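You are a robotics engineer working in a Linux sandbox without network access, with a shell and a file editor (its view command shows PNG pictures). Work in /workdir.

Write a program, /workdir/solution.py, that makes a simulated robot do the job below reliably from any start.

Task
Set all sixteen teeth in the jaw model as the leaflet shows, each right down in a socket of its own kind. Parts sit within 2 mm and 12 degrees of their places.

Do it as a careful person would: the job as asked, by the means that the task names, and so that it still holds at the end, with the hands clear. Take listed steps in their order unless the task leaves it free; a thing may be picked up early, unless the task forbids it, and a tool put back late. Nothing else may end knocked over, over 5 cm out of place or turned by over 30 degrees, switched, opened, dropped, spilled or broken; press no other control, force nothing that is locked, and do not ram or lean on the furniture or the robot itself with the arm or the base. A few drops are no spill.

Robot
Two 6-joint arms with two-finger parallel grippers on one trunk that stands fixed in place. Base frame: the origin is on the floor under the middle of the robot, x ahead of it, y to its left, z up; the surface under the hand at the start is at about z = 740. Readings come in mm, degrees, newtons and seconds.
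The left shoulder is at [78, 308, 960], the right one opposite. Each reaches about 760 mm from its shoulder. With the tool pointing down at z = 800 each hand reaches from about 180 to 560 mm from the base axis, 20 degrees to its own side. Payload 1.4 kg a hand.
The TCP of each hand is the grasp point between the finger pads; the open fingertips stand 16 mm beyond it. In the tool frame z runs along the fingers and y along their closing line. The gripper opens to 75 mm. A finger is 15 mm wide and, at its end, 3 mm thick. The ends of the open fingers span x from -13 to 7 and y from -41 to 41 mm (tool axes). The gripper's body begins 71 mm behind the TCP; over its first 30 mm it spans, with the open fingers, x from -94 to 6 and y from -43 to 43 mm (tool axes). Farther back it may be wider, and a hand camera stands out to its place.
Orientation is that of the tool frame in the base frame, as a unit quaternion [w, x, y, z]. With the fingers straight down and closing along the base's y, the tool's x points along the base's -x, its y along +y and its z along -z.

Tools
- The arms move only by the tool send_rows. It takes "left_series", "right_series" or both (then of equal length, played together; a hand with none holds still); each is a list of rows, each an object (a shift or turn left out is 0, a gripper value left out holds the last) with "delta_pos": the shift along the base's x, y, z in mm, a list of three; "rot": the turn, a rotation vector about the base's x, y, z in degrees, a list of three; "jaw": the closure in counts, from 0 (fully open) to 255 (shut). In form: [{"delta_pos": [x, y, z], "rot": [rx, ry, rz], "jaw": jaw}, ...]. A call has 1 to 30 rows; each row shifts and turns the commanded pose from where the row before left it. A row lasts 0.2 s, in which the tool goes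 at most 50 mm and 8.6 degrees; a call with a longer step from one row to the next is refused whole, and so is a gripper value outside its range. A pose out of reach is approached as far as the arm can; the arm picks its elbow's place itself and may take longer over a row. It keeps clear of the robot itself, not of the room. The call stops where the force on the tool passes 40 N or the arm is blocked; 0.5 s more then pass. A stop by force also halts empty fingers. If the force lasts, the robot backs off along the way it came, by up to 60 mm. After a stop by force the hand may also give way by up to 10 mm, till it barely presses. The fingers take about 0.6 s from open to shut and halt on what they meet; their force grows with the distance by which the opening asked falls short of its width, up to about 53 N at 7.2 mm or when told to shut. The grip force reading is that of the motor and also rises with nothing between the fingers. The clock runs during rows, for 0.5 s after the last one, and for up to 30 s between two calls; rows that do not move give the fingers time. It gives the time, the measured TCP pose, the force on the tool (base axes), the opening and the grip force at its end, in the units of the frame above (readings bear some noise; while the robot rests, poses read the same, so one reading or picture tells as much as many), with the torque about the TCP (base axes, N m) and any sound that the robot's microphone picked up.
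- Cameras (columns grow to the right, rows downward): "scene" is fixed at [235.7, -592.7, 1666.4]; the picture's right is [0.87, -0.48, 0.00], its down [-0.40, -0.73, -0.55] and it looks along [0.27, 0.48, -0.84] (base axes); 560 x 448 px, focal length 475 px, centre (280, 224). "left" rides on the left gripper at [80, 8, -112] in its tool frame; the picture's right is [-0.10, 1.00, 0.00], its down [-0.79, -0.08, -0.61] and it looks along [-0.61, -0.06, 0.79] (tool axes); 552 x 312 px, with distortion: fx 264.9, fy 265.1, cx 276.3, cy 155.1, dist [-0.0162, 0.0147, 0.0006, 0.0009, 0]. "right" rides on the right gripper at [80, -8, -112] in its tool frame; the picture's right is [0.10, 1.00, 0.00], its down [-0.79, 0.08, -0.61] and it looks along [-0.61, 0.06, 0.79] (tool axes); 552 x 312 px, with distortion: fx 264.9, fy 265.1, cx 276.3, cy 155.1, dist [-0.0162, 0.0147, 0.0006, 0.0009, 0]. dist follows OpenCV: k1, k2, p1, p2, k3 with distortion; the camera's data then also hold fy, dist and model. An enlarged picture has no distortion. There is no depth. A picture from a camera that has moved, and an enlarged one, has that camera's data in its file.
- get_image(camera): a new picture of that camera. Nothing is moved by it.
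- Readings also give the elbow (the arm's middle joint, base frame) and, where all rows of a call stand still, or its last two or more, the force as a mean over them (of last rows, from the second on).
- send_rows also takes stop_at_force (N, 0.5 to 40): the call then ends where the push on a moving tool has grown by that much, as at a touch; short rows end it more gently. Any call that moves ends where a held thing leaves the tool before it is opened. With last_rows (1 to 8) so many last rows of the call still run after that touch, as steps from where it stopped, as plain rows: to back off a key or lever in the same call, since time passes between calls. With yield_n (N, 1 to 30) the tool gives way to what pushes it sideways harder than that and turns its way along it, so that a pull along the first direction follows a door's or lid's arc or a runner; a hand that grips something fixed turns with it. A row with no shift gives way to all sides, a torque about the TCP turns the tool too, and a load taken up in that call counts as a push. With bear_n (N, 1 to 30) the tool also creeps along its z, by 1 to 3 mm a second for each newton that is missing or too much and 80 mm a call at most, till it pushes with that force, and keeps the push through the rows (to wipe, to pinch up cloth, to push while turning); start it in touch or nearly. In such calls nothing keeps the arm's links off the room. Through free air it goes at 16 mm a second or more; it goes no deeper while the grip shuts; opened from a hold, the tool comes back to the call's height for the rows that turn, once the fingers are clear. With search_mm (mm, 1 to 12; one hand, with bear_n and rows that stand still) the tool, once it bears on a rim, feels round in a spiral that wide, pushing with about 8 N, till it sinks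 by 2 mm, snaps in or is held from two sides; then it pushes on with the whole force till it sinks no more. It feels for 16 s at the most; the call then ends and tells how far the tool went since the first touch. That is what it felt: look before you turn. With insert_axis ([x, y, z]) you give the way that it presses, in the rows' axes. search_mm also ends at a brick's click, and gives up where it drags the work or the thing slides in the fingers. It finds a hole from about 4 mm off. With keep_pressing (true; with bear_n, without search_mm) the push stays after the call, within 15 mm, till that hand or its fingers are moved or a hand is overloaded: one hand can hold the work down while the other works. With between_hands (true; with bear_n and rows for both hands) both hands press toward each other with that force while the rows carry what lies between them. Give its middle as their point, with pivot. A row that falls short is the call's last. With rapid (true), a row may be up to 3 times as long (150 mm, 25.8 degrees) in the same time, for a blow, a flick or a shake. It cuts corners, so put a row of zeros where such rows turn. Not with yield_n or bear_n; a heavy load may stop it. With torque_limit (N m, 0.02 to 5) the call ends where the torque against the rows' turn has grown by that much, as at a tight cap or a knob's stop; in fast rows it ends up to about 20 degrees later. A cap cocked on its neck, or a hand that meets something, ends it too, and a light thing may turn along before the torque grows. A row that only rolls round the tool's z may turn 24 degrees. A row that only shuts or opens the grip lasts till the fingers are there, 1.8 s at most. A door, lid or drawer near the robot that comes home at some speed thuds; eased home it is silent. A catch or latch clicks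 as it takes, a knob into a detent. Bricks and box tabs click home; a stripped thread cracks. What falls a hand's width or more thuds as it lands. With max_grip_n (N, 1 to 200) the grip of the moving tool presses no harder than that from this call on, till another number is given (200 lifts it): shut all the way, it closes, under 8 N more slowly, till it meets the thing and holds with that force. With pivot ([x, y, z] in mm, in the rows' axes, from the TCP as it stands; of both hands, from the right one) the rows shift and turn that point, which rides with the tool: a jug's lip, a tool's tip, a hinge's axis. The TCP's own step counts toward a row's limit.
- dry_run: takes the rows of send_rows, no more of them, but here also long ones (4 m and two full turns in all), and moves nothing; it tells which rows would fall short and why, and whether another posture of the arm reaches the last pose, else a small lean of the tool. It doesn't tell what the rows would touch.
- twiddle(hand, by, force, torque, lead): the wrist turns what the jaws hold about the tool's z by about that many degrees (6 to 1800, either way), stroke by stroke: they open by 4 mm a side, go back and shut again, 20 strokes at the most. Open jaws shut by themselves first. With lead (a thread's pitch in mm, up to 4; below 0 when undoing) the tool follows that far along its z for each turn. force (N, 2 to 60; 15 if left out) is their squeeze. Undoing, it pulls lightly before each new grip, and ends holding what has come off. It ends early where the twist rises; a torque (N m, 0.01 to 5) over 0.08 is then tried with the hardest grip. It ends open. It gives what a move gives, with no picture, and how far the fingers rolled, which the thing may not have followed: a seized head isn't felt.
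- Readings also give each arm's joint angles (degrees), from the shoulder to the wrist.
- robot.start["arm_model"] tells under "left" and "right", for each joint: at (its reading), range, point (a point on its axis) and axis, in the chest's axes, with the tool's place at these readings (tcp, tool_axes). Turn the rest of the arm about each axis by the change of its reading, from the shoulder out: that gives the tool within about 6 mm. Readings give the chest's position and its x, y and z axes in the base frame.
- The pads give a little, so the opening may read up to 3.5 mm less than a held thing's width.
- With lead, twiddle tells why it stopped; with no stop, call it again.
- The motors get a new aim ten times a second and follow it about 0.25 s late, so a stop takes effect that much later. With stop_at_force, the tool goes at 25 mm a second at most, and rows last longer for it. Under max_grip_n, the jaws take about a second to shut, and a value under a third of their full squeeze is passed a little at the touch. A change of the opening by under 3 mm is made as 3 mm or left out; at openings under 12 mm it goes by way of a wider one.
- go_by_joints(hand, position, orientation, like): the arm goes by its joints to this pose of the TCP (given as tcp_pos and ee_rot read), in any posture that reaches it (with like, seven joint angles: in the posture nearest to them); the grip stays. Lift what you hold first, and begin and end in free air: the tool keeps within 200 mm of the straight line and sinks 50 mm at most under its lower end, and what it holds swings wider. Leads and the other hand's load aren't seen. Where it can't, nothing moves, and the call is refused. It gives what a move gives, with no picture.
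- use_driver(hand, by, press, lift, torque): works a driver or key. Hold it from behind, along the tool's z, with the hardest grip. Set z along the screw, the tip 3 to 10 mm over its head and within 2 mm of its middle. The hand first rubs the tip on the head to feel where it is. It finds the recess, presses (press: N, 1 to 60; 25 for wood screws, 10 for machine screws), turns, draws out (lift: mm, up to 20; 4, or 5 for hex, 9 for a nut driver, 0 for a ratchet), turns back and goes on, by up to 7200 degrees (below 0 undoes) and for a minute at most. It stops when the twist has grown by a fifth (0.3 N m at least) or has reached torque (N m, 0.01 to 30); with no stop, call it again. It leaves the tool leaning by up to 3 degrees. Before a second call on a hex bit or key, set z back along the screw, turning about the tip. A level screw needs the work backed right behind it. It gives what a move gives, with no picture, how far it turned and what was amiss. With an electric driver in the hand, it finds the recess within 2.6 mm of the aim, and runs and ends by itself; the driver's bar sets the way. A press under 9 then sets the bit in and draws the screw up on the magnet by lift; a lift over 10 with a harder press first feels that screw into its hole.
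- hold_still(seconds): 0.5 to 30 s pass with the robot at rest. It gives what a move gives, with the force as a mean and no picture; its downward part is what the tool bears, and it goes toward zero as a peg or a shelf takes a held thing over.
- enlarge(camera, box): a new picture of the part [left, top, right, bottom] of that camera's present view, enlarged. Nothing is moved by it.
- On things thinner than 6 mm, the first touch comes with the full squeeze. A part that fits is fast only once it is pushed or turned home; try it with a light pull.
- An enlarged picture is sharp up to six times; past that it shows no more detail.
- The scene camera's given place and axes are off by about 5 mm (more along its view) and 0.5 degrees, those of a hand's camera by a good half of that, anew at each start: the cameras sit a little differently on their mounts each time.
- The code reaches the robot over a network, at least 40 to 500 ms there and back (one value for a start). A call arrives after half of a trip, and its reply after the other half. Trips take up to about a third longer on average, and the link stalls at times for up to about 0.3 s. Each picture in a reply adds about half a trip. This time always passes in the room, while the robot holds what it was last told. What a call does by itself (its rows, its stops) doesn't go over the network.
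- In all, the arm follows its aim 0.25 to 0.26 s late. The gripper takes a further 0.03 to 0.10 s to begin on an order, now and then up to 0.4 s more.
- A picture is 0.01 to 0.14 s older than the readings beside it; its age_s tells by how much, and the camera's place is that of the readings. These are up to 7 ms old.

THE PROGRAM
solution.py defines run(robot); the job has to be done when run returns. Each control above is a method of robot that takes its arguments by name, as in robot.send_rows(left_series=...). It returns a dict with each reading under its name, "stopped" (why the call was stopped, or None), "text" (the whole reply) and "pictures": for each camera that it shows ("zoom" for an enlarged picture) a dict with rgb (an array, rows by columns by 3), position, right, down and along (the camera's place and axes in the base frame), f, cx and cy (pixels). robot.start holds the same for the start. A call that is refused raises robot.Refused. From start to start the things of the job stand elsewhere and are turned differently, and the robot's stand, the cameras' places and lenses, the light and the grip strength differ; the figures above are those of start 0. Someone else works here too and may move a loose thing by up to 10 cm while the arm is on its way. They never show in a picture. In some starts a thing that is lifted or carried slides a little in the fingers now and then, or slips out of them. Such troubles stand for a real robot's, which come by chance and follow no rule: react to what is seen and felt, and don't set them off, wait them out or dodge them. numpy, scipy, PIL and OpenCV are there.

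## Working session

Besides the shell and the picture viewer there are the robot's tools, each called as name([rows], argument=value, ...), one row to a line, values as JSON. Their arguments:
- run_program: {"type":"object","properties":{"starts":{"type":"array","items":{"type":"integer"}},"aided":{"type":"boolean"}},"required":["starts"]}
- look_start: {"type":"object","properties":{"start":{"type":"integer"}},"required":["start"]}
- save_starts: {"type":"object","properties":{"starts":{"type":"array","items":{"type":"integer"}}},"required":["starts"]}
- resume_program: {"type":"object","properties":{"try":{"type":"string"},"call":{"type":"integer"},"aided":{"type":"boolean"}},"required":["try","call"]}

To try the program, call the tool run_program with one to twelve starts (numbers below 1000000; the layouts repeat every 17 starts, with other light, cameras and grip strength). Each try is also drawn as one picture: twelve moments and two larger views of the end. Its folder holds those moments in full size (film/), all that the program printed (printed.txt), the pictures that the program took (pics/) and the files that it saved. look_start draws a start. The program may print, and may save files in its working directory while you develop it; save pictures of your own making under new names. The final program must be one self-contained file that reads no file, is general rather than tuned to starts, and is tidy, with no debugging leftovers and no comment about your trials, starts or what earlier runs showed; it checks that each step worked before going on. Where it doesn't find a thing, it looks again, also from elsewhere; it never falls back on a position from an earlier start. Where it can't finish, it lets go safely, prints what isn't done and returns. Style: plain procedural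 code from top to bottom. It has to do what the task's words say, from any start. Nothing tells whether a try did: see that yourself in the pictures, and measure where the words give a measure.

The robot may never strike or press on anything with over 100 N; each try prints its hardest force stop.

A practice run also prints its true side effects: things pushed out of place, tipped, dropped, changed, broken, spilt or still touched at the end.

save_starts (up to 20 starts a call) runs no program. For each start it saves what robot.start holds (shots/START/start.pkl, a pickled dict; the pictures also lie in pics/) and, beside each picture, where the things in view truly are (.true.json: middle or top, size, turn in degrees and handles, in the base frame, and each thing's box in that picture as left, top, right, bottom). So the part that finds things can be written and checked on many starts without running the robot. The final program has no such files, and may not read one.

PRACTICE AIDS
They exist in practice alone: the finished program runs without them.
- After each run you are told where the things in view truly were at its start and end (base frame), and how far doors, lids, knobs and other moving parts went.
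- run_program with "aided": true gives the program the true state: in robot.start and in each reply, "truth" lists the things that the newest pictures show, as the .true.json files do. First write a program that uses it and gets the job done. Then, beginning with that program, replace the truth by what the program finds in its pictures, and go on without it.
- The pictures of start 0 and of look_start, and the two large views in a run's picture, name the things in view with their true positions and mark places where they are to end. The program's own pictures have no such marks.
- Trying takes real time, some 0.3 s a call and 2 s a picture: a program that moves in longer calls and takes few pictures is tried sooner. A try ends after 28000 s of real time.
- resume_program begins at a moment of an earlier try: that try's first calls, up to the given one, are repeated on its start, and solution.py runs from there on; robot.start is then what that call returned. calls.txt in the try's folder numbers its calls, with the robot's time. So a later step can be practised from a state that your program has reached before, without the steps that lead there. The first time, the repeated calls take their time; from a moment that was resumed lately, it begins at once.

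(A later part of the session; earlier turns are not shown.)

```bash
cd /workdir && cat src/e_job.py
```

```text
# ---------------------------------------------------------------- finding the things

def begin(robot):
    start = robot.start
    vars(W).clear()
    W.robot, W.read, W.gap, W.q, W.last_q, W.random = robot, {}, {}, {}, {}, np.random.default_rng(0)
    W.play, W.lag = ({hand: np.zeros(6) for hand in SIDE} for _ in range(2))
    note(start)
    W.command, W.tooth = dict(W.read), np.eye(4)
    W.active = None                         # the hand at work
    W.held = W.loose = W.astray = None      # the tooth in hand; one that lies about; where one was lost
    W.tumbled = False                       # whether a tooth has had to be searched for
    W.unsure = W.checked = None             # a body to be looked for again; one that just has been
    W.found, W.measured = set(), set()      # bodies whose place is known; hands whose camera's place is
    W.failed = []                           # tool poses at which a grip or a move has failed
    W.times_shelved = W.times_laid = 0      # how often the present tooth has been put in a tray, and on the table
    W.gains = {camera: grey_gains(picture['rgb']) for camera, picture in start['pictures'].items()}
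    W.mount = {hand: inverse(W.read[hand]) @ picture_pose(start['pictures'][hand]) for hand in SIDE}
    W.x, W.cov = np.zeros(_ends[-1]), np.diag(np.square(np.concatenate(list(SPREAD.values()))))
    W.holes = [SimpleNamespace(body='jaw', kind=kind, frame=flat(x, side * y, 0, side * yaw), full=False)
               for side in (1, -1) for kind, x, y, yaw in SOCKETS]
    W.holes += [SimpleNamespace(body=tray, kind=WISDOM, frame=flat(x, y, 0, 0), full=True)
                for tray in TRAYS for x, y in TRAY_HOLES]
    W.x[SLOT['jaw']] = 520, 0, GUM_Z, 0
    for tray in TRAYS:
        W.x[SLOT[tray]] = 520, 0, TRAY_Z, 0


def measure_camera(hand):
    """Find where the hand's camera sits, from the fingertips in its picture."""
    shot = take(hand, (138, 50, 414, 206))
    result = fit(shot, hand_parts(shot, 'finger'), None, (12, 9, 6, 4, 3, 2, 1.5))
    if result.share > 0.75:
        accept(result)
    return result.share > 0.75


def name_teeth(shot, tray):
    """How well each kind of crown matches each hole of a tray."""
    scores = []
    for hole in W.holes:
        if hole.body == tray:
            row = []
            for kind in ORDER:
                lines = outlines(shot, [hole_part(hole, kind, True)] + hand_parts(shot), W.x)
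                offsets = np.concatenate([find_edges(shot, line, 3) / line.scale for line in lines] + [[np.nan] * 5])
                row.append(np.nan_to_num(np.exp(-offsets ** 2 / 2)).mean())
            scores.append(row)
    return np.array(scores)


def middle_of(body):
    return carry(thing(body), (80 * (body == 'jaw'), 0, 0))


def nearer_hand(point):
    return 'left' if point[1] > thing('jaw')[1, 3] / 2 else 'right'


def study(hand, body, distance, pitch):
    """Look at a body from afar and fix its place. The shot, or None if the picture does not match."""
    shot = look_at(hand, middle_of(body), distance, pitch)
    if hand not in W.measured and measure_camera(hand):
        W.measured.add(hand)
    result = lock_on(shot, body, (body_parts(body) if body == 'jaw' else [rim_part(body)]) + foreground(shot))
    if result.share > 0.7:
        accept(result)
        return shot
    return None


def find(body, shots, span, yaws):
    """Find a body in these pictures, else in new ones from both hands, and confirm it from close by."""
    middle = W.x[SLOT[body]]
    others = [(middle_of(other), 190 if 'jaw' in (body, other) else 130) for other in W.found - {body}]
    for pitch in (10, 25, None):
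        believe(body, likeliest(shots, W.x, body, span, yaws, others)[SLOT[body]], SPREAD[body])
        hand = nearer_hand(middle_of(body))
        shot = view_pose(hand, middle_of(body), 350) is not None and study(hand, body, 350, 0)
        if shot:
            W.found.add(body)
            return shot
        W.x[SLOT[body]] = middle
        if pitch:
            shots = [look_at(hand, (480, SIDE[hand] * y, TRAY_Z), 420, pitch) for hand in SIDE for y in (100, 350)]
    raise Trouble('the ' + body + ' is not to be found')


def find_again(hand, body):
    """Check the place of the jaw or a tray from afar, and search for it if it has been moved."""
    drift(hand + ' joints', 0.5 ** 2)
    drift(hand + ' stretch', 4 ** 2)
    drift(body, np.square(SPREAD[body]))
    if not study(hand, body, 350, 0):
        find(body, [look_at(hand, middle_of(body), 420, 10)], 150, W.x[SLOT[body]][3] + np.arange(-45, 46, 3))


def measure_stretch(hand):
    """Watch the jaw while the elbow straightens, to learn how the arm's error changes."""
    x, y, _ = middle_of('jaw') - [60, SIDE[hand] * 300, 0]
    for elbow in ELBOWS[1:]:
        shoulder = 73 - 0.46 * elbow
        travel(hand, q=np.array([-SIDE[hand] * np.degrees(np.arctan2(y, x)), shoulder, elbow, 165 - shoulder - elbow, 90, 0]))
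        refresh(take(hand, WIDE), 'jaw')


def survey():
    """Find the jaw and the trays, and tell the teeth apart."""
    shots = [develop('scene', W.robot.start['pictures']['scene'], 0)]
    for hand in SIDE:
        park(hand)
    shots.append(take('scene'))
    find('jaw', shots, 330, np.arange(-45, 46, 3))
    scores = []
    for tray in TRAYS:
        shot = find(tray, shots, 600, np.arange(-180, 0, 4))
        views = [shot, study(shot.camera, tray, 300, 25)]
        scores.append(sum(name_teeth(view, tray) for view in views if view))
        for distance, pitch in ((380, 0), (300, 35)):
            study(shot.camera, 'jaw', distance, pitch)
        measure_stretch(shot.camera)
    kinds = [hole.kind for hole in W.holes if hole.body == 'jaw']
    choice = linear_sum_assignment(-np.vstack(scores)[:, [ORDER.index(kind) for kind in kinds]])[1]
    for hole, k in zip([hole for hole in W.holes if hole.body != 'jaw'], choice):
        hole.kind = kinds[k]


# ---------------------------------------------------------------- finding a tooth that is astray

PATCH = np.mgrid[-42:43:3, -42:43:3, 0:1][..., 0].transpose(1, 2, 0)   # points across a line of sight


def values_at(shot, image, points):
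    """An image's values where the shot shows these points of the room; 0 outside the picture."""
    uv = pixels(shot, carry(inverse(camera_pose(shot, W.x)), points))
    column, row = np.clip(uv + 1, 0, shot.size + 1).astype(int).T
    return cv2.copyMakeBorder(image.astype(np.float32), 1, 1, 1, 1, cv2.BORDER_CONSTANT)[row, column]


def resting_poses(kind):
    """The ways a tooth comes to rest on a level place: on its root, on its crown or on a side."""
    ways = [(yaw, tilt, 0) for tilt in (0, 180) for yaw in range(0, 180, 45)]
    ways += [(yaw, 80, roll) for yaw in range(0, 360, 15) for roll in (0, 90)]
    turns = [turn([0, 0, yaw]) @ turn([0, tilt, 0]) @ turn([0, 0, roll]) for yaw, tilt, roll in ways]
    return np.array([pose((0, 0, -(tooth_points(kind) @ rotation[2]).min()), rotation) for rotation in turns])


def hiding(camera, points):
    """By how much things stand higher than the line of sight from this camera pose to each point."""
    sight = camera[:3, 3] - points
    rays = points + np.linspace(10, 70, 7)[:, None, None] * sight / sight[:, 2:]
    return (height_at(height_map(), rays) - rays[..., 2]).max(0)


def resting_points(shot, middle, span):
    """Points on the table and on what stands on it, within span of the middle, that the shot may show."""
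    heights, points = height_map(), []
    grid = np.mgrid[-span:span:4, -span:span:4, 0:1].reshape(3, -1).T + middle * [1, 1, 0]
    for level in LEVELS:
        near = cv2.dilate((heights == level).astype(np.uint8), np.ones((21, 21)))
        points.append(grid[height_at(near, grid) > 0] + [0, 0, level])
    points = np.vstack(points)
    return points[(hiding(camera_pose(shot, W.x), points) < 25) & (values_at(shot, shot.rgb[..., 1], points) > 0)]


def known_crowns(shot):
    """An image that is 1 where the shot shows a tooth that stands in a hole."""
    image = np.zeros(shot.size[::-1], np.float32)
    for hole in W.holes:
        seen = carry(in_camera(shot, hole.body, W.x) @ hole.frame, crown_points(hole.kind))
        if hole.full and seen[:, 2].min() > 15:
            cv2.fillConvexPoly(image, cv2.convexHull(np.round(pixels(shot, seen)).astype(np.int32)), 1)
    return image


def silhouette(kind, frame):
    """A tooth at this pose as seen along z on the patch: 1 on its crown, 2 on its root."""
    image = np.zeros(PATCH.shape[:2], np.uint8)
    for label, points in [(1, crown_points(kind)), (2, root_points(kind))][::1 if frame[2, 2] > 0 else -1]:
        points = carry(frame, points)
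        cells = points[:, 1::-1] / (3 + points[:, 2:] / 90) + len(image) // 2
        cv2.fillConvexPoly(image, cv2.convexHull(np.round(16 * cells).astype(np.int32)), label, shift=4)
    return image


def averaging(masks):
    """A matrix that turns patches into their means over each mask."""
    return (masks / (masks.sum((1, 2), keepdims=True) + 1e-9)).reshape(len(masks), -1).T.astype(np.float32)


def standing_out(patches, masks, noise):
    """For each patch and mask, how cleanly the patch is higher inside the mask than round it; 1 at best."""
    inner = averaging(masks)
    outer = averaging(np.array([cv2.dilate(mask.astype(np.uint8), np.ones((5, 5))) for mask in masks]) - masks)
    variance = patches ** 2 @ (inner + outer) / 2 - (patches @ (inner + outer) / 2) ** 2
    return patches @ (inner - outer) / 2 / np.sqrt(abs(variance) + noise ** 2)


def free_guesses(shot, kind, middle, span):
    """The resting poses near the middle at which the shot most looks like the tooth, each with the root's length."""
    points, poses = resting_points(shot, middle, span), resting_poses(kind)
    layers = np.dstack([shot.looks['crown'], shot.looks['tan'], known_crowns(shot)])
    sight = points - camera_pose(shot, W.x)[:3, 3]
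    bearings = np.degrees(np.arctan2(sight[:, 1], sight[:, 0]))
    slopes = np.round(np.degrees(np.arccos(-sight[:, 2] / np.linalg.norm(sight, axis=1))), -1)
    scores = np.zeros((len(points), len(poses)))
    for slope in np.unique(slopes):
        own, view = slopes == slope, pose((0, 0, 15), turn([0, 180 - slope, 0]))
        labels = np.array([silhouette(kind, inverse(view) @ frame) for frame in poses])
        turns = Rotation.from_euler('z', -bearings[own, None], degrees=True).as_matrix()
        spots = (carry(view, PATCH.reshape(-1, 3)) @ turns + points[own, None]).reshape(-1, 3)
        white, tan, taken = values_at(shot, layers, spots).T.reshape(3, own.sum(), -1)
        crown, root = standing_out(white, labels == 1, 10), standing_out(tan, labels == 2, 0.03)
        shown = np.minimum((labels == 2).sum((1, 2)) / 20, 1)
        scores[own] = crown + shown * (root - abs(crown - root) / 2) + 0.3 * (1 - shown) - taken @ averaging(labels == 1)
    guesses = []
    while scores.size and scores.max() > 0.7 and len(guesses) < 5:
        i, k = np.unravel_index(scores.argmax(), scores.shape)
        guesses.append(flat(*points[i], bearings[i]) @ poses[k])
        shifted, tilted = np.linalg.norm(points - points[i], axis=1), np.linalg.norm((poses - poses[k])[:, :3, 2], axis=1)
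        scores[shifted[:, None] + 20 * tilted < 30] = 0
    return [(frame @ flat(0, 0, 0, roll), ROOT) for frame in guesses for roll in (0, 90)]


def hole_guesses(shots, middle, span):
    """Poses of a tooth in those empty holes near the middle that show something bright, each with what shows of its root."""
    images = [shot.looks['crown'] - 70 * shot.looks['gum'] + 99 * shot.looks['bare root'] for shot in shots]
    guesses = []
    for hole in W.holes:
        crown = carry(seat(hole), [(0, 0, 12)])
        bright = [values_at(shot, image, crown) > 70 for shot, image in zip(shots, images)]
        if not hole.full and all(bright) and np.linalg.norm((crown[0] - middle)[:2]) < span:
            guesses += [(raised(seat(hole), height), height) for height in (0, 8, 16)]
    return guesses


def fit_loose(shots, kind, middle, span):
    """The best guess at a loose tooth near the middle, fitted to the shots in turn; the belief stays as it was."""
    guesses = hole_guesses(shots, middle, span) + [guess for shot in shots for guess in free_guesses(shot, kind, middle, span)]
    before, best = (W.x, W.cov), SimpleNamespace(share=0)
    others = np.array([carry(seat(hole), (0, 0, 10)) for hole in W.holes if hole.full] + [(0, 0, 0)])
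    for frame, root in guesses:
        W.x, W.cov, W.tooth = before[0].copy(), before[1].copy(), frame
        W.loose, shares = SimpleNamespace(body='tooth', kind=kind, frame=np.eye(4), full=True, root=root, walls=[]), []
        believe('tooth', 0, [6, 6, 6, 15, 15, 15] if root == ROOT else [3, 3, 4, 10, 10, 15])
        for shot in shots:
            drift('tooth', 0.7 ** 2)
            result = fit(shot, scene_parts(shot, 'tooth'), None, (8, 5, 3.5, 2.5, 2, 1.5))
            W.x, W.cov = result.x, result.cov
            shares.append(result.share * min(result.count / 35, 1))
        crown, share = carry(thing('tooth'), (0, 0, 10)), np.mean(sorted(shares)[-3:])
        if share > best.share and np.linalg.norm(others - crown, axis=1).min() > 12:
            best = SimpleNamespace(share=share, x=W.x, cov=W.cov, tooth=W.tooth, loose=W.loose, place=thing('tooth')[:3, 3])
    (W.x, W.cov), W.loose = before, None
    return best


def rest_loose():
    """Where crown or root of the loose tooth come close to what is under them, they lie on it."""
    heights = height_map(W.loose)
    for points in (crown_points(W.loose.kind), root_points(W.loose.kind)[24:]):
        lowest = points[[carry(thing('tooth'), points)[:, 2].argmin()]]
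        at = carry(thing('tooth'), lowest)[0]
        if abs(at[2] - height_at(heights, at)) < 7:
            slope = np.array([carry(thing('tooth', W.x + step), lowest)[0, 2] - at[2] for step in np.eye(len(W.x))])
            gain = W.cov @ slope / (slope @ W.cov @ slope + 0.5 ** 2)
            W.x, W.cov = W.x + gain * (height_at(heights, at) - at[2]), W.cov - np.outer(gain, slope @ W.cov)


def view_of(point, distance, pitch=0, swing=0):
    """A shot of the point from the hand that sees it best, fitted to the nearest of jaw and trays; or None."""
    options = [(point[2] < TRAY_Z and hiding(goal @ W.mount[hand], point[None])[0] > 0, hand != nearer_hand(point), hand)
               for hand in SIDE if (goal := view_pose(hand, point, distance, pitch, swing)) is not None]
    if not options:
        return None
    hand = min(options)[-1]
    if W.gap[hand] < 70:
        set_gap(hand, 75)
    shot = look_at(hand, point, distance, pitch, swing)
    refresh(shot, min(W.found, key=lambda body: np.linalg.norm(middle_of(body) - point)), 4)
    return shot


def measure_tooth(kind, place, first):
    """Look closely from three sides at what may be the tooth. True if it is; it then counts as loose, or as in its hole."""
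    shots = [first] + [shot for pitch, swing in ((0, -30), (30, 0), (15, 35)) if (shot := view_of(place, 230, pitch, swing))]
    seen = fit_loose(shots, kind, place, 44)
    if seen.share < 0.5:
        return False
    W.x, W.cov, W.tooth, W.loose, W.astray, W.checked = seen.x, seen.cov, seen.tooth, seen.loose, None, 'tooth'
    for hole in W.holes:
        off = inverse(seat(hole)) @ thing('tooth')
        if hole.kind == kind and not hole.full and np.linalg.norm(off[:3, 3]) < 4 and abs(off[0, 0]) > 0.9 and off[2, 2] > 0.97:
            hole.full = True
            hole.full = hole.body != 'jaw' or is_seated(hole, shots)
            W.loose = None if hole.full else W.loose
            return True
        if off[2, 3] < -10 and np.linalg.norm(off[:3, 3]) < 95:
            W.loose.walls.append(wall_part(hole))
    if W.loose.root == ROOT:
        rest_loose()
    return True


def search_table(kind):
    """Search the table for the tooth that is astray, beginning where it was last."""
    last, tried = np.append(W.astray[:2], TRAY_Z), [np.zeros(3)]
    others = [np.array([x, y, TRAY_Z]) for x in (290, 400, 510, 620) for y in np.linspace(-480, 480, 6)]
    others += [carry(thing('jaw'), (x, y, -40)) for x, y in ((60, 0), (150, 0), (130, 130), (130, -130))]
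    for point in [last] + sorted(others, key=lambda point: np.linalg.norm(point - last)):
        shot = view_of(point, 330)
        if shot:
            seen = fit_loose([shot], kind, point, 240)
            if seen.share > 0.5 and sum(np.linalg.norm(tried - seen.place, axis=1) < 25) < 2:
                tried.append(seen.place)
                if measure_tooth(kind, seen.place, shot):
                    return True
    return False


def find_tooth(kind):
    """Search for the tooth, and once more after making sure that jaw and trays are where they were."""
    W.tumbled = True
    if search_table(kind):
        return True
    for body in sorted(W.found):
        find_again(nearer_hand(middle_of(body)), body)
    return search_table(kind)


# ---------------------------------------------------------------- checking seats

def looks_seated(shot, hole):
    """Whether the shot shows this socket's crown where it belongs, and nothing of its root."""
    lines = [line for line in outlines(shot, scene_parts(shot, 'jaw'), W.x) if line.part.hole is hole]
    if not lines or lines[0].share < 0.25:
        return False
    neck = rings([np.multiply(CROWN[hole.kind][0], 0.85) + [z, 0, 0] for z in (1.5, 3, 5)])
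    return agreement(shot, lines)[0] > 0.35 and values_at(shot, shot.looks['bare root'], carry(seat(hole), neck)).sum() < 3


def is_seated(hole, shots):
    """Judge by these shots and, while they leave a doubt, by closer ones from other sides."""
    more = (view_of(seat(hole)[:3, 3], 200, 20, swing) for swing in (0, -45, 45))
    return any(shot and looks_seated(shot, hole) for shot in itertools.chain(shots, more))


def check_seat(hole, shots):
    if not is_seated(hole, shots):
        hole.full, W.astray = False, seat(hole)[:3, 3]
    return hole.full


# ---------------------------------------------------------------- picking and placing

ASKEW = [3, 1, 3, 4, 7, 4]   # how far a tooth may be shifted and turned as the fingers close on it


def see_held(shot, rolls=(0,)):
    """Find how the tooth sits in the fingers. It may be askew, rolled otherwise than was thought, or have slid down."""
    parts, thought, best = tooth_parts('held', W.held.kind) + hand_parts(shot), W.tooth, None
    guesses = [(flat(0, 0, 0, roll), ASKEW, 1.2 + roll / 180) for roll in rolls]
    if len(rolls) == 1:
        guesses += [(pose(), [1, 0.7, 1, 2, 2, 1], 0)] + [(pose((0, 0, -z)), [1, 0.7, 4, 2, 2, 1], 0.7) for z in (5, 10, 15)]
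    for change, spread, doubt in guesses:
        W.tooth = thought @ change
        believe('tooth', 0, spread)
        result = best_fit(shot, parts, 0.65, 6) if doubt > 1 else fit(shot, parts)
        root_and_neck = [find_edges(shot, line, 2)[line.points[:, 2] < 4] / line.scale for line in result.lines]
        match = np.nan_to_num(np.exp(-np.concatenate(root_and_neck + [[np.nan]]) ** 2 / 0.5)).mean()
        misfit = abs(np.ptp(carry(W.tooth, crown_points(W.held.kind))[:, 1]) - SQUEEZE - W.gap[shot.camera])
        result.score = match - 0.15 * (doubt + max(misfit - 0.7, 0))
        if best is None or result.score > best.score:
            best, best.tooth = result, thing('tooth', result.x) if doubt else thought
            best.x[SLOT['tooth']] *= not doubt
    W.tooth = best.tooth
    accept(best)


def root_misfit(shot, roll):
    """Fit the held tooth as if rolled by this angle: by how much the lower part of its root is then too wide or narrow."""
    parts = [part('held', carry(flat(0, 0, 0, roll), points), look)
             for points, look in ((crown_points(W.held.kind), 'crown'), (root_points(W.held.kind), 'any'))]
    sides = []
    for line in fit(shot, parts + hand_parts(shot)).lines:
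        offsets = find_edges(shot, line, 2) / line.scale
        low = (abs(line.points[:, 2] + 19) < 8) & np.isfinite(offsets)
        sides += [np.median(offsets[own]) for side in (1, -1) if (own := low & (side * line.normal[:, 0] > 0)).any()]
    return min(abs(np.mean(sides)), 1) if len(sides) == 2 else 1


def roll_by_root(hand):
    """A wisdom tooth's crown is square; only its root, seen in several lights, tells which way round it is held."""
    shots = []
    for yaw, pitch in ((-25, 0), (-60, 20), (10, 35), (10, 10)):
        travel(hand, pose((340, SIDE[hand] * 150, 880), pointing(SIDE[hand] * yaw, pitch)))
        shots.append(take(hand, CLOSE))
    believe('tooth', 0, ASKEW)
    return min((0, 90), key=lambda roll: sum(root_misfit(shot, roll) for shot in shots))


def staging(hand, goal, point):
    """A pose near the goal, with room round it, from which the hand's camera has the point well in its picture."""
    back = goal[:3, :3] @ [1, 0, -1] * [1, 1, 0]
    back /= np.linalg.norm(back)
    options = np.array(list(itertools.product(range(0, 150, 15), (-15, 0, 15, 45), (0, 7, 14, 21))))
    frames = np.array([pose(goal[:3, 3] + distance * back + [0, 0, up], turn(tilt * np.cross(back, (0, 0, 1))) @ goal[:3, :3])
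                       for distance, up, tilt in options])
    seen = np.array([carry(inverse(frame @ W.mount[hand]), point) for frame in frames])
    room = clearance(cv2.dilate(height_map(), np.ones((17, 17))), frames, swept_points(hand))
    costs = (abs(options) @ [1 / 60, 1 / 15, 1 / 7] + reach_cost(hand, frames, 5) + np.maximum(12 - room, 0)
             + 30 * np.maximum(-0.3 - seen[:, 1] / seen[:, 2], 0))
    return frames[costs.argmin()]


def pick(move):
    hand, hole = move.hand, move.source

    def goal(height):
        return raised(seat(hole) @ move.grip, height)

    clear = max(44, GUM_Z + 35 - goal(0)[2, 3]) if W.loose else 44
    W.failed.append(goal(0))
    set_gap(hand, move.opening)
    travel(hand, staging(hand, goal(clear + 11), seat(hole)[:3, 3]))
    track(hand, hole.body, WIDE)
    steer(hand, goal(clear), goal(26))
    track(hand, hole.body, CLOSE)
    settle(hand, goal(24), 1.5)
    hole.full, W.astray = False, seat(hole)[:3, 3]
    steer(hand, goal(1))
    if tool(hand)[2, 3] - goal(0)[2, 3] > 16:
        raise Trouble('the hand does not get down to the tooth')
    settle(hand, goal(0))
    note(W.robot.send_rows(**{hand + '_series': [{'jaw': 255}]}, max_grip_n=25))
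    misfit = abs(move.width - SQUEEZE - W.gap[hand]) if move.width else 0
    if W.gap[hand] < 9 or misfit > (6 if W.loose else 3.6):
        raise Trouble('the fingers did not close on the tooth')
    W.tooth, rolls = inverse(tool(hand)) @ seat(hole), (0, 90) if W.loose or misfit > 2 else (0,)
    W.tooth[1, 3] -= carry(W.tooth, (0, 0, 10))[1] * bool(move.width)
    W.held = SimpleNamespace(hand=hand, kind=hole.kind, target=move.target, gripped_at=W.failed.pop())
    W.loose = W.astray = None
    believe('tooth', 0, SPREAD['tooth'])
    steer(hand, raised(tool(hand), clear), pace=8)
    if move.target:
        if hole.kind == WISDOM and W.tumbled:
            W.tooth, rolls = W.tooth @ flat(0, 0, 0, roll_by_root(hand)), (0,)
        see_held(take(hand, CLOSE), rolls)


def insert(hand, hole, release):
    """Lower the held tooth into the hole until it is at the pose of release, and let go."""
    lift = np.linalg.norm(release[:3, 3])

    def goal(height, aside=(0, 0)):
        return seat(hole) @ pose((*aside, 0)) @ release @ pose((0, 0, height - lift)) @ inverse(thing('tooth'))

    def left():
        return tool(hand)[2, 3] - goal(lift)[2, 3]

    def miss(height):
        return goal(height)[:2, 3] - tool(hand)[:2, 3]

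    def look(box):
        see_held(track(hand, hole.body, box))
        if apart(within_reach(hand, goal(lift)), goal(lift)) > 7:
            raise Trouble('held so, the tooth does not reach its place')

    hover = max(34, 22 + (seat(hole) - goal(0) @ W.mount[hand])[2, 3])   # the camera has to see over the rim
    travel(hand, staging(hand, goal(hover + 46), seat(hole)[:3, 3]))
    look(WIDE)
    steer(hand, goal(hover + 34), goal(hover + 6))
    for aside in ((0, 0), (0, 0), (3, 0), (-3, 0), (0, 3), (0, -3)):
        for _ in range(3):
            before = miss(hover)
            look(CLOSE)
            correction = np.linalg.norm(miss(hover) - before)
            settle(hand, goal(hover, aside))
            if correction < 3:
                break
        if hover > 34:
            settle(hand, goal(34, aside))
        if steer(hand, goal(33, aside), goal(lift, aside), pace=6) and left() < 11:
            settle(hand, goal(lift), 2, 1)
        if left() < 6 and np.linalg.norm(miss(lift)) < 6:
            hole.full, W.checked = True, None
            W.times_shelved, W.times_laid = (0, 0) if hole.body == 'jaw' else (W.times_shelved + 1, W.times_laid)
            let_go(hand, 42)
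            return
        steer(hand, goal(hover + 6))
    W.held.target = None
    raise Trouble('the tooth does not go in')


def lay_down(hand):
    """Lay the held tooth on the table, to be gripped anew."""
    frames, costs = laying_costs(hand, W.held.kind, thing('tooth'))
    if np.isinf(costs.min()):
        raise Trouble('there is no place to lay the tooth down')
    goal = frames[costs.argmin()]
    travel(hand, raised(goal, 80))
    steer(hand, raised(goal, 6))
    settle(hand, goal, 2, 2)
    W.astray = carry(goal @ thing('tooth'), (0, 0, 0))
    W.times_laid += 1
    let_go(hand, 60)


def place():
    """Put the held tooth in its planned hole; failing that in a tray, or on the table."""
    hand, heights = W.held.hand, height_map()
    for hole in [W.held.target] + holes_of(W.held.kind, False, False) if W.held.target else []:
        cost, release = place_costs(hand, hole, inverse(thing('tooth'))[None], np.array([W.gap[hand]]), heights)
        if np.isfinite(cost[0]):
            insert(hand, hole, release[0])
            shot = take(hand, CLOSE)
            if hole.body == 'jaw' and not check_seat(hole, [shot] if refresh(shot, 'jaw') else []):
                raise Trouble('the tooth is not right down in its socket')
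            return
        if hole is W.held.target:
            print(f'{hole.kind}: it has to be gripped anew')
            W.failed.append(W.held.gripped_at)
    lay_down(hand)


# ---------------------------------------------------------------- the job

def back_off():
    """After trouble: get the hand clear, and look again for what has come into doubt."""
    hand = W.active
    if W.loose:
        W.astray, W.loose = thing('tooth')[:3, 3], None
    if not W.held:
        set_gap(hand, W.gap[hand] + 10)
    if tool(hand)[2, 3] < GUM_Z + 70:
        steer(hand, raised(tool(hand), GUM_Z + 80 - tool(hand)[2, 3]))
    body, W.unsure = W.unsure, None
    if body in W.found:
        find_again(hand, body)
        W.checked = body


def set_teeth(kind):
    """Fill all sockets of this kind."""
    for _ in range(40):
        if not holes_of(kind, True, False):
            return True
        try:
            if W.held:
                place()
            elif W.astray is not None:
                if not find_tooth(kind):
                    print(f'{kind}: the tooth is not to be found')
                    return False
            elif move := plan(kind):
                pick(move)
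                place()
            else:
                print(f'{kind}: no hand can bring the tooth to a socket')
                return False
        except Trouble as trouble:
            print(f'{kind}: {trouble}')
            back_off()
    return not holes_of(kind, True, False)


def inspect_jaw():
    """Look the jaw over from both sides, and set again any tooth that is not right."""
    doubtful = [hole for hole in W.holes if hole.body == 'jaw']
    for side in (1, -1):
        shot = view_of(carry(thing('jaw'), (70, side * 60, 0)), 270, 20)
        doubtful = [hole for hole in doubtful if not (shot and looks_seated(shot, hole))]
    for hole in doubtful:
        if not check_seat(hole, []) and not set_teeth(hole.kind):
            break


def work():
    survey()
    if all(set_teeth(kind) for kind in ORDER):
        inspect_jaw()


def empty_hands():
    if W.held:
        lay_down(W.held.hand)


def clear_hands():
    if W.active:
        park(W.active)


def run(robot):
    begin(robot)
    for step in (work, empty_hands, clear_hands):
        try:
            step()
        except (Trouble, robot.Refused) as trouble:
            print('Stopped:', trouble)
    missing = [f'{len(holes_of(kind, True, False))} x {kind}' for kind in ORDER if holes_of(kind, True, False)]
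    print('Not set: ' + ', '.join(missing) if missing else 'All sixteen teeth are set.')
```

```bash
cd /workdir && cat src/a_model.py src/d_move.py; cat dev/chk.py; ls runs | tail -8; cat dev/e23.py
```

```text
"""Set sixteen teeth from two trays into the jaw model, in the order of the leaflet."""
import itertools
from types import SimpleNamespace

import cv2
import numpy as np
from scipy.optimize import linear_sum_assignment
from scipy.spatial.transform import Rotation

# ---------------------------------------------------------------- the things (mm, degrees)

ORDER = ('wisdom tooth', 'molar', 'premolar', 'canine', 'incisor')
WISDOM, MOLAR, PREMOLAR, CANINE, INCISOR = ORDER
TABLE_Z, BASE_Z, TRAY_Z, GUM_Z = LEVELS = 740.0, 753.0, 776.0, 802.0

# A tooth's frame: origin in the middle of its neck, x along the row of teeth, z up.
# A crown is a stack of rounded rectangles: height, half size in x, half size in y.
CROWN = {
    WISDOM: [(0, 10.8, 11.5), (2.5, 12.6, 12.5), (7, 13.5, 13.6), (11.5, 13.5, 13.4),
             (15.5, 12.8, 12.8), (18.5, 9.6, 9.7), (20, 6, 7.3)],
    MOLAR: [(0, 13.8, 13.3), (3, 16, 14.7), (7.5, 16.9, 15.6), (12.5, 17, 15.3),
            (16.5, 16.3, 14.9), (20, 13, 11.9), (22, 8.6, 7.4)],
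    PREMOLAR: [(0, 7.1, 10.7), (3.5, 9.8, 11.9), (8.5, 10.7, 12.6), (14, 10.7, 12.5),
               (19, 9, 12), (23, 3.3, 9), (25, 0.3, 5.6)],
    CANINE: [(0, 7.1, 9.4), (4.5, 9.1, 10.7), (11.5, 10.5, 11), (17.5, 10.6, 9.7),
             (24.5, 8.1, 6.4), (29.5, 4.5, 3.4), (33, 0.8, 0.7)],
    INCISOR: [(0, 5.6, 7.7), (3.5, 6.4, 8.6), (9.5, 7.3, 9), (15.5, 7.9, 7.3),
              (21.5, 8.1, 4.3), (26, 8.1, 2.4), (28, 6.8, 0.5)],
}
SQUARENESS = {WISDOM: 3.2, MOLAR: 3.2, PREMOLAR: 2.8, CANINE: 2.5, INCISOR: 2.5}
ROOT = 27.7   # length; it tapers from the neck to a flat tip of these half sizes
TIP = {WISDOM: (5.6, 6.3), MOLAR: (7.2, 7), PREMOLAR: (3.3, 5), CANINE: (3.5, 4.5), INCISOR: (2.4, 3.4)}
MOUTH = {WISDOM: (11.8, 12.5), MOLAR: (14.6, 14.1), PREMOLAR: (7.95, 11.6), CANINE: (8, 10.4), INCISOR: (6.5, 8.65)}

# One half of the jaw; origin between the front sockets, x to the back: kind, x, y, turn.
SOCKETS = [(INCISOR, 0.0, 10.5, 82.4), (INCISOR, 5.7, 30.6, 64.0), (CANINE, 20.3, 48.5, 37.8),
           (PREMOLAR, 41.5, 61.2, 26.4), (PREMOLAR, 63.5, 70.8, 19.8), (MOLAR, 92.7, 79.7, 15.7),
           (MOLAR, 128.5, 89.0, 13.2), (WISDOM, 161.1, 96.4, 12.4)]
TRAY_HALF = (116, 66)
TRAY_HOLES = [(x, y) for y in (-33, 33) for x in (-87, -29, 29, 87)]
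TRAYS = ('tray 1', 'tray 2')

# ---------------------------------------------------------------- the robot

SIDE = {'left': 1, 'right': -1}
TRUNK = [(170, 0, 140, 860), (110, 0, 400, 930), (125, 240, 360, 1025)]   # its left half, in blocks: front, from y, to y, top
WRIST = np.array([-44, 0, -166.3])   # in the tool's frame
UPPER_ARM, FOREARM, ELBOW_BEND, WRIST_LINK = 264.0, 252.2, 13.77, 74.0
LIMITS = np.array([(-147, -87, 3, -87.5, 3, -117.5), (172, 117, 174, 87.5, 177, 117.5)])
# As the elbow straightens through these readings, the shift between the read and the true tool fades by these shares.
ELBOWS, FADE = np.array([62, 47, 38, 26]), np.array([0.2, 0.5, 0.3])
PLAY = np.array([0.1, 0.03, 0, 0, 0, 0])   # how far each joint trails its reading after a move
# A finger's sections: tool z, x of its back edge, thickness. Its front edge is at x = 7.
FINGER = np.array([(16, -6, 3), (6, -13, 4), (0, -19, 5), (-15, -33, 10), (-33, -52, 19), (-44, -72, 27), (-52, -90, 33)])
SQUEEZE = 1.4   # by this much the opening reads less than a held tooth's width
# Corners of a fingertip: tool x, distance outward from the pad, tool z.
FINGERTIP = np.array([(5.9, 0, 15.1), (-4.6, 0, 15.7), (6.6, 1, 15.6), (6.5, 2.9, 15.8), (-6, 1, 16),
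                      (7, 0, -8), (6.8, 6.5, -8), (-24.7, 0, -8.2)])


# ---------------------------------------------------------------- geometry

def turn(vector):
    return cv2.Rodrigues(np.radians(np.asarray(vector, float)))[0]


def turn_of(rotation):
    return np.degrees(cv2.Rodrigues(np.ascontiguousarray(rotation))[0].ravel())


def pose(place=(0, 0, 0), rotation=np.eye(3)):
    result = np.eye(4)
    result[:3, :3], result[:3, 3] = rotation, place
    return result


def nudge(values):
    """The pose of a shift and a turn, six numbers."""
    return pose(values[:3], turn(values[3:]))


def flat(x, y, z, yaw):
    return pose((x, y, z), turn([0, 0, yaw]))


def inverse(frame):
    return pose(-frame[:3, 3] @ frame[:3, :3], frame[:3, :3].T)


def carry(frame, points):
    return np.asarray(points, float) @ frame[:3, :3].T + frame[:3, 3]


def raised(frame, height):
    return pose((0, 0, height)) @ frame


def pointing(yaw, pitch, roll=0):
    """Fingers down, then leant away from the camera by pitch and sideways by roll."""
    return turn([0, 0, yaw]) @ turn([0, -pitch, 0]) @ turn([roll, 0, 0]) @ np.diag([-1.0, 1, -1])


def rings(sections, power=2.8):
    """Points round a stack of rounded rectangles."""
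    angle = np.linspace(0, 2 * np.pi, 24, endpoint=False)
    c, s = np.cos(angle), np.sin(angle)
    radius = (abs(c) ** power + abs(s) ** power) ** (-1 / power)
    return np.concatenate([np.stack([a * radius * c, b * radius * s, z + 0 * c], 1) for z, a, b in sections])


def crown_points(kind):
    return rings(CROWN[kind], SQUARENESS[kind])


def root_points(kind, length=ROOT):
    neck = np.array(CROWN[kind][0])
    return rings([neck, neck + (np.array([-ROOT, *TIP[kind]]) - neck) * length / ROOT], 2.4)


def tooth_points(kind):
    return np.vstack([crown_points(kind), root_points(kind)])


def width(kind, axis):
    """Across the row of teeth (axis 0) or along it (axis 1)."""
    return 2 * max(section[2 - axis] for section in CROWN[kind])


# ---------------------------------------------------------------- kinematics

def forward(hand, q):
    """The tool's pose at these joint angles."""
    side = SIDE[hand]
    lean = np.radians([q[1], q[1] + q[2] - ELBOW_BEND, q[1] + q[2] + q[3]])
    links = np.array([UPPER_ARM, FOREARM, WRIST_LINK])
    swing = turn([0, 0, -side * q[0]])
    wrist = np.array([60, side * 300, 960]) + swing @ [20 + links @ np.sin(lean), 0, links @ np.cos(lean)]
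    rotation = (swing @ turn([0, np.degrees(lean[2]) - 180, 0]) @ turn([side * (q[4] - 90), 0, 0])
                @ turn([0, 0, side * q[5]]) @ np.diag([-1.0, 1, -1]))
    return pose(wrist - rotation @ WRIST, rotation)


def joints(hand, frame):
    """Joint angles for one pose or an array of poses, and the reach that is left over."""
    side, rotation = SIDE[hand], frame[..., :3, :3]
    wrist = frame[..., :3, 3] + rotation @ WRIST - [60, side * 300, 960]
    swing = np.arctan2(wrist[..., 1], wrist[..., 0])
    c, s = np.cos(swing)[..., None], np.sin(swing)[..., None]
    out = c * rotation[..., 0, :] + s * rotation[..., 1, :]
    across = c * rotation[..., 1, :] - s * rotation[..., 0, :]
    up = rotation[..., 2, :]
    lean = np.arctan2(out[..., 2], up[..., 2]) % (2 * np.pi)
    r = np.hypot(wrist[..., 0], wrist[..., 1]) - 20 - WRIST_LINK * np.sin(lean)
    z = wrist[..., 2] - WRIST_LINK * np.cos(lean)
    bend = np.arccos(np.clip((r * r + z * z - UPPER_ARM ** 2 - FOREARM ** 2) / (2 * UPPER_ARM * FOREARM), -1, 1))
    upper = np.arctan2(r, z) - np.arctan2(FOREARM * np.sin(bend), UPPER_ARM + FOREARM * np.cos(bend))
    axis = np.sin(lean)[..., None] * up - np.cos(lean)[..., None] * out
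    q = np.stack([-side * swing, upper, bend, lean - upper - bend, side * np.arcsin(np.clip(across[..., 2], -1, 1)),
                  -side * np.arctan2(axis[..., 1], -axis[..., 0])], -1)
    return np.degrees(q) + [0, 0, ELBOW_BEND, -ELBOW_BEND, 90, 0], UPPER_ARM + FOREARM - np.hypot(r, z)


# ---------------------------------------------------------------- moving

class Trouble(Exception):
    """A step has not worked."""


def note(reply):
    for hand in SIDE:
        w, *rest = reply[hand + '_ee_rot']
        W.read[hand] = pose(reply[hand + '_tcp_pos'], Rotation.from_quat([*rest, w]).as_matrix())
        q = joints(hand, W.read[hand])[0]
        W.play[hand] = np.clip(W.play[hand] + (q - W.q.get(hand, q)) / 2, -PLAY, PLAY)
        W.q[hand] = q
        W.gap[hand] = reply[hand + '_finger_gap']
    return reply


def tool(hand):
    """Where the tool truly is."""
    return true_tool(hand, W.q[hand] - W.play[hand], W.x)


def apart(a, b):
    """How far apart two poses are; a millimetre of height counts as 0.4 and a degree as 0.7."""
    return np.hypot(np.linalg.norm((a - b)[:3, 3] * [1, 1, 0.4]), 0.7 * np.linalg.norm(turn_of(a[:3, :3] @ b[:3, :3].T)))


def follow(hand, frames, pace=40):
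    """Command these poses one after the other. False if the arm was stopped."""
    rows = []
    for frame in frames:
        shift, spin = frame[:3, 3] - W.command[hand][:3, 3], turn_of(frame[:3, :3] @ W.command[hand][:3, :3].T)
        count = int(max(np.linalg.norm(shift) / pace, np.linalg.norm(spin) / 7)) + 1
        rows += [{'delta_pos': (shift / count).tolist(), 'rot': (spin / count).tolist()}] * count
        W.command[hand] = frame
    for first in range(0, len(rows), 30):
        reply = note(W.robot.send_rows(**{hand + '_series': rows[first:first + 30]}))
        stopped = reply['stopped'] or 'out of reach' in reply['text']
        dropped = W.held and W.held.hand == hand and (W.gap[hand] < 7 or 'left the tool' in reply['text'])
        if stopped or dropped:
            W.command[hand] = W.read[hand]
        if dropped:
            W.held, W.astray = None, tool(hand)[:3, 3]
            raise Trouble('the tooth slipped from the fingers')
        if stopped:
            return False
    return True


def steer(hand, *goals, pace=12):
    """Move the tool straight to each goal, with a lead for what the soft joints have lately lagged."""
    W.lag[hand] += 0.55 * (np.clip(joints(hand, W.command[hand])[0] - W.q[hand], -2, 2) - W.lag[hand])
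    way = [read_joints(hand, within_reach(hand, goal))[0] + W.lag[hand] for goal in goals]
    return follow(hand, [forward(hand, np.clip(q, *LIMITS)) for q in way], pace)


def settle(hand, goal, within=1.0, tries=4):
    """Steer to the goal until the soft joints have truly got there."""
    for _ in range(tries):
        if apart(tool(hand), goal) < within:
            break
        if not steer(hand, goal):
            raise Trouble('the hand met something')


def within_reach(hand, goal):
    """The goal, drawn back toward the shoulder as far as the arm needs."""
    for _ in range(5):
        missing = 2 - read_joints(hand, goal)[1]
        way = np.array([60, SIDE[hand] * 300]) - goal[:2, 3]
        goal = pose((*(max(missing, 0) * way / np.linalg.norm(way)), 0)) @ goal
    return goal


def route(hand, start, end):
    """A way through joint space from start to end, lifted at the shoulder as far as needed to clear everything."""
    heights, points = np.maximum(cv2.dilate(height_map(), np.ones((13, 13))), GUM_Z + 25), swept_points(hand)
    options = []
    for lift in (0, 4, 8, 12, 17, 23, 30):
        corners = [start, end]
        corners[1:1] = [q + [0, -lift, 0, np.clip(84 - q[3], 0, lift), 0, 0] for q in corners]
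        legs = [np.linspace(a, b, int(np.max(abs(b - a) / [3, 3, 3, 5, 5, 5])) + 2)[1:] for a, b in zip(corners, corners[1:])]
        frames = np.array([true_tool(hand, q, W.x) for q in np.linspace(corners[1], corners[2], 40)])
        room = clearance(heights, frames, points).min()
        options.append((room, np.vstack(legs if lift else legs[1:2])))
        if room > 15:
            break
    return max(options, key=lambda option: option[0])[1]


def travel(hand, goal=None, q=None):
    """Swing through free air to a pose of the tool, or to these joint readings."""
    if hand != W.active:
        other, W.active = W.active, hand
        if other:
            park(other)
    end = read_joints(hand, within_reach(hand, goal))[0] if q is None else q
    way, W.lag[hand] = route(hand, joints(hand, W.command[hand])[0], end), np.zeros(6)
    if not follow(hand, [forward(hand, np.clip(q, *LIMITS)) for q in way]):
        W.failed.append(true_tool(hand, end, W.x))
        raise Trouble('the arm was stopped on its way')


def park(hand):
    end = joints(hand, pose((170, SIDE[hand] * 500, 1010), pointing(SIDE[hand] * 60, 0)))[0]
    follow(hand, [forward(hand, q) for q in route(hand, joints(hand, W.command[hand])[0], end)])


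def set_gap(hand, gap):
    note(W.robot.send_rows(**{hand + '_series': [{'jaw': int(round(255 * (1 - min(gap, 75) / 75)))}]}))


def let_go(hand, rise):
    """Open the fingers a little and draw them up."""
    set_gap(hand, W.gap[hand] + 7)
    W.held = None
    steer(hand, raised(tool(hand), rise), pace=8)


# ---------------------------------------------------------------- looking

WIDE, CLOSE = (0, 0, 552, 312), (104, 0, 448, 195)


def take(camera, box=None):
    if box is None:
        return develop(camera, W.robot.get_image(camera=camera)['pictures'][camera], 0)
    return develop(camera, W.robot.enlarge(camera=camera, box=list(box))['pictures']['zoom'], W.gap.get(camera, 0))


def view_pose(hand, point, distance, pitch=0, swing=0):
    """A tool pose whose camera has the point just above the fingertips in its picture."""
    radial = np.degrees(np.arctan2(point[1] - SIDE[hand] * 300, point[0] - 60))
    frames, costs = [], []
    for yaw, lean, further in itertools.product((0, -20, 20), range(-15, 60, 5), (0, -40, 40)):
        rotation = pointing(radial + swing + yaw, lean)
        camera = point - (distance + further) * rotation @ [-0.39, 0, 0.92]
        frames.append(pose(camera - rotation @ W.mount[hand][:3, 3], rotation))
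        costs.append(abs(yaw) / 10 + abs(lean - pitch) / 5 + abs(further) / 20)
    frames = np.array(frames)
    costs = costs + reach_cost(hand, frames, 10) + 999 * (clearance(height_map(), frames, hand_points(hand, 75)) < 40)
    return frames[costs.argmin()] if costs.min() < 999 else None


def look_at(hand, point, distance, pitch=0, swing=0):
    goal = view_pose(hand, np.asarray(point, float), distance, pitch, swing)
    if goal is None:
        raise Trouble('no view of the place')
    travel(hand, goal)
    return take(hand, WIDE)


def foreground(shot):
    """The fingers and what they hold."""
    holding = W.held and W.held.hand == shot.camera
    return hand_parts(shot) + (cover(tooth_parts('held', W.held.kind)) if holding else [])


def scene_parts(shot, body):
    return body_parts(body) + foreground(shot)


def refresh(shot, body, tries=20):
    """Correct the belief by what the shot shows of a body. False if the two do not match."""
    result = best_fit(shot, scene_parts(shot, body), 0.65, tries)
    matches = result.share >= (0.35 if body == W.checked else 0.5)   # just after a check from afar, a dim view will do
    if matches:
        accept(result)
    return matches


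def track(hand, body, box):
    shot = take(hand, box)
    if not refresh(shot, body):
        W.unsure = body
        raise Trouble('the ' + body + ' does not look as expected')
    return shot
import numpy as np,sys
from scipy.optimize import least_squares, linear_sum_assignment
exec(open('/workdir/src/a_model.py').read())
K=[INCISOR]*4+[CANINE]*2+[PREMOLAR]*4+[MOLAR]*4+[WISDOM]*2
S=[(k,x,s*y,s*a) for s in (1,-1) for k,x,y,a in SOCKETS]; P=np.array([s[1:] for s in S])
for line in sys.stdin:
    n,*v=line.split(); T=np.array(v,float).reshape(16,3)
    d=T[14:,:2].mean(0)-T[:4,:2].mean(0); p=np.array([*T[:4,:2].mean(0),np.degrees(np.arctan2(d[1],d[0]))])
    at=lambda p: carry(flat(p[0],p[1],0,p[2]),P*[1,1,0])[:,:2]
    j=linear_sum_assignment(np.linalg.norm(T[:,None,:2]-at(p),axis=2))[1]
    p=least_squares(lambda p:(at(p)[j]-T[:,:2]).ravel(),p).x
    print(n,'kinds',all(S[b][0]==k for b,k in zip(j,K)),'max mm %.1f'%np.linalg.norm(at(p)[j]-T[:,:2],axis=1).max(),'max deg %.1f'%abs((T[:,2]-P[j,2]-p[2]+90)%180-90).max())
043_start577215
043_start693147
043_start836660
044_start10214
044_start577215
045_start10202
045_start10213
045_start10214

def experiment(robot):
    """Both wisdom teeth by way of the table."""
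    global plan, work
    inner = plan
    def plan(kind):
        m = inner(kind)
        return m if W.loose or W.times_laid else fetching_move(m.source, 0)
    def work():
        survey(); set_teeth(WISDOM)
    _run(robot)
```

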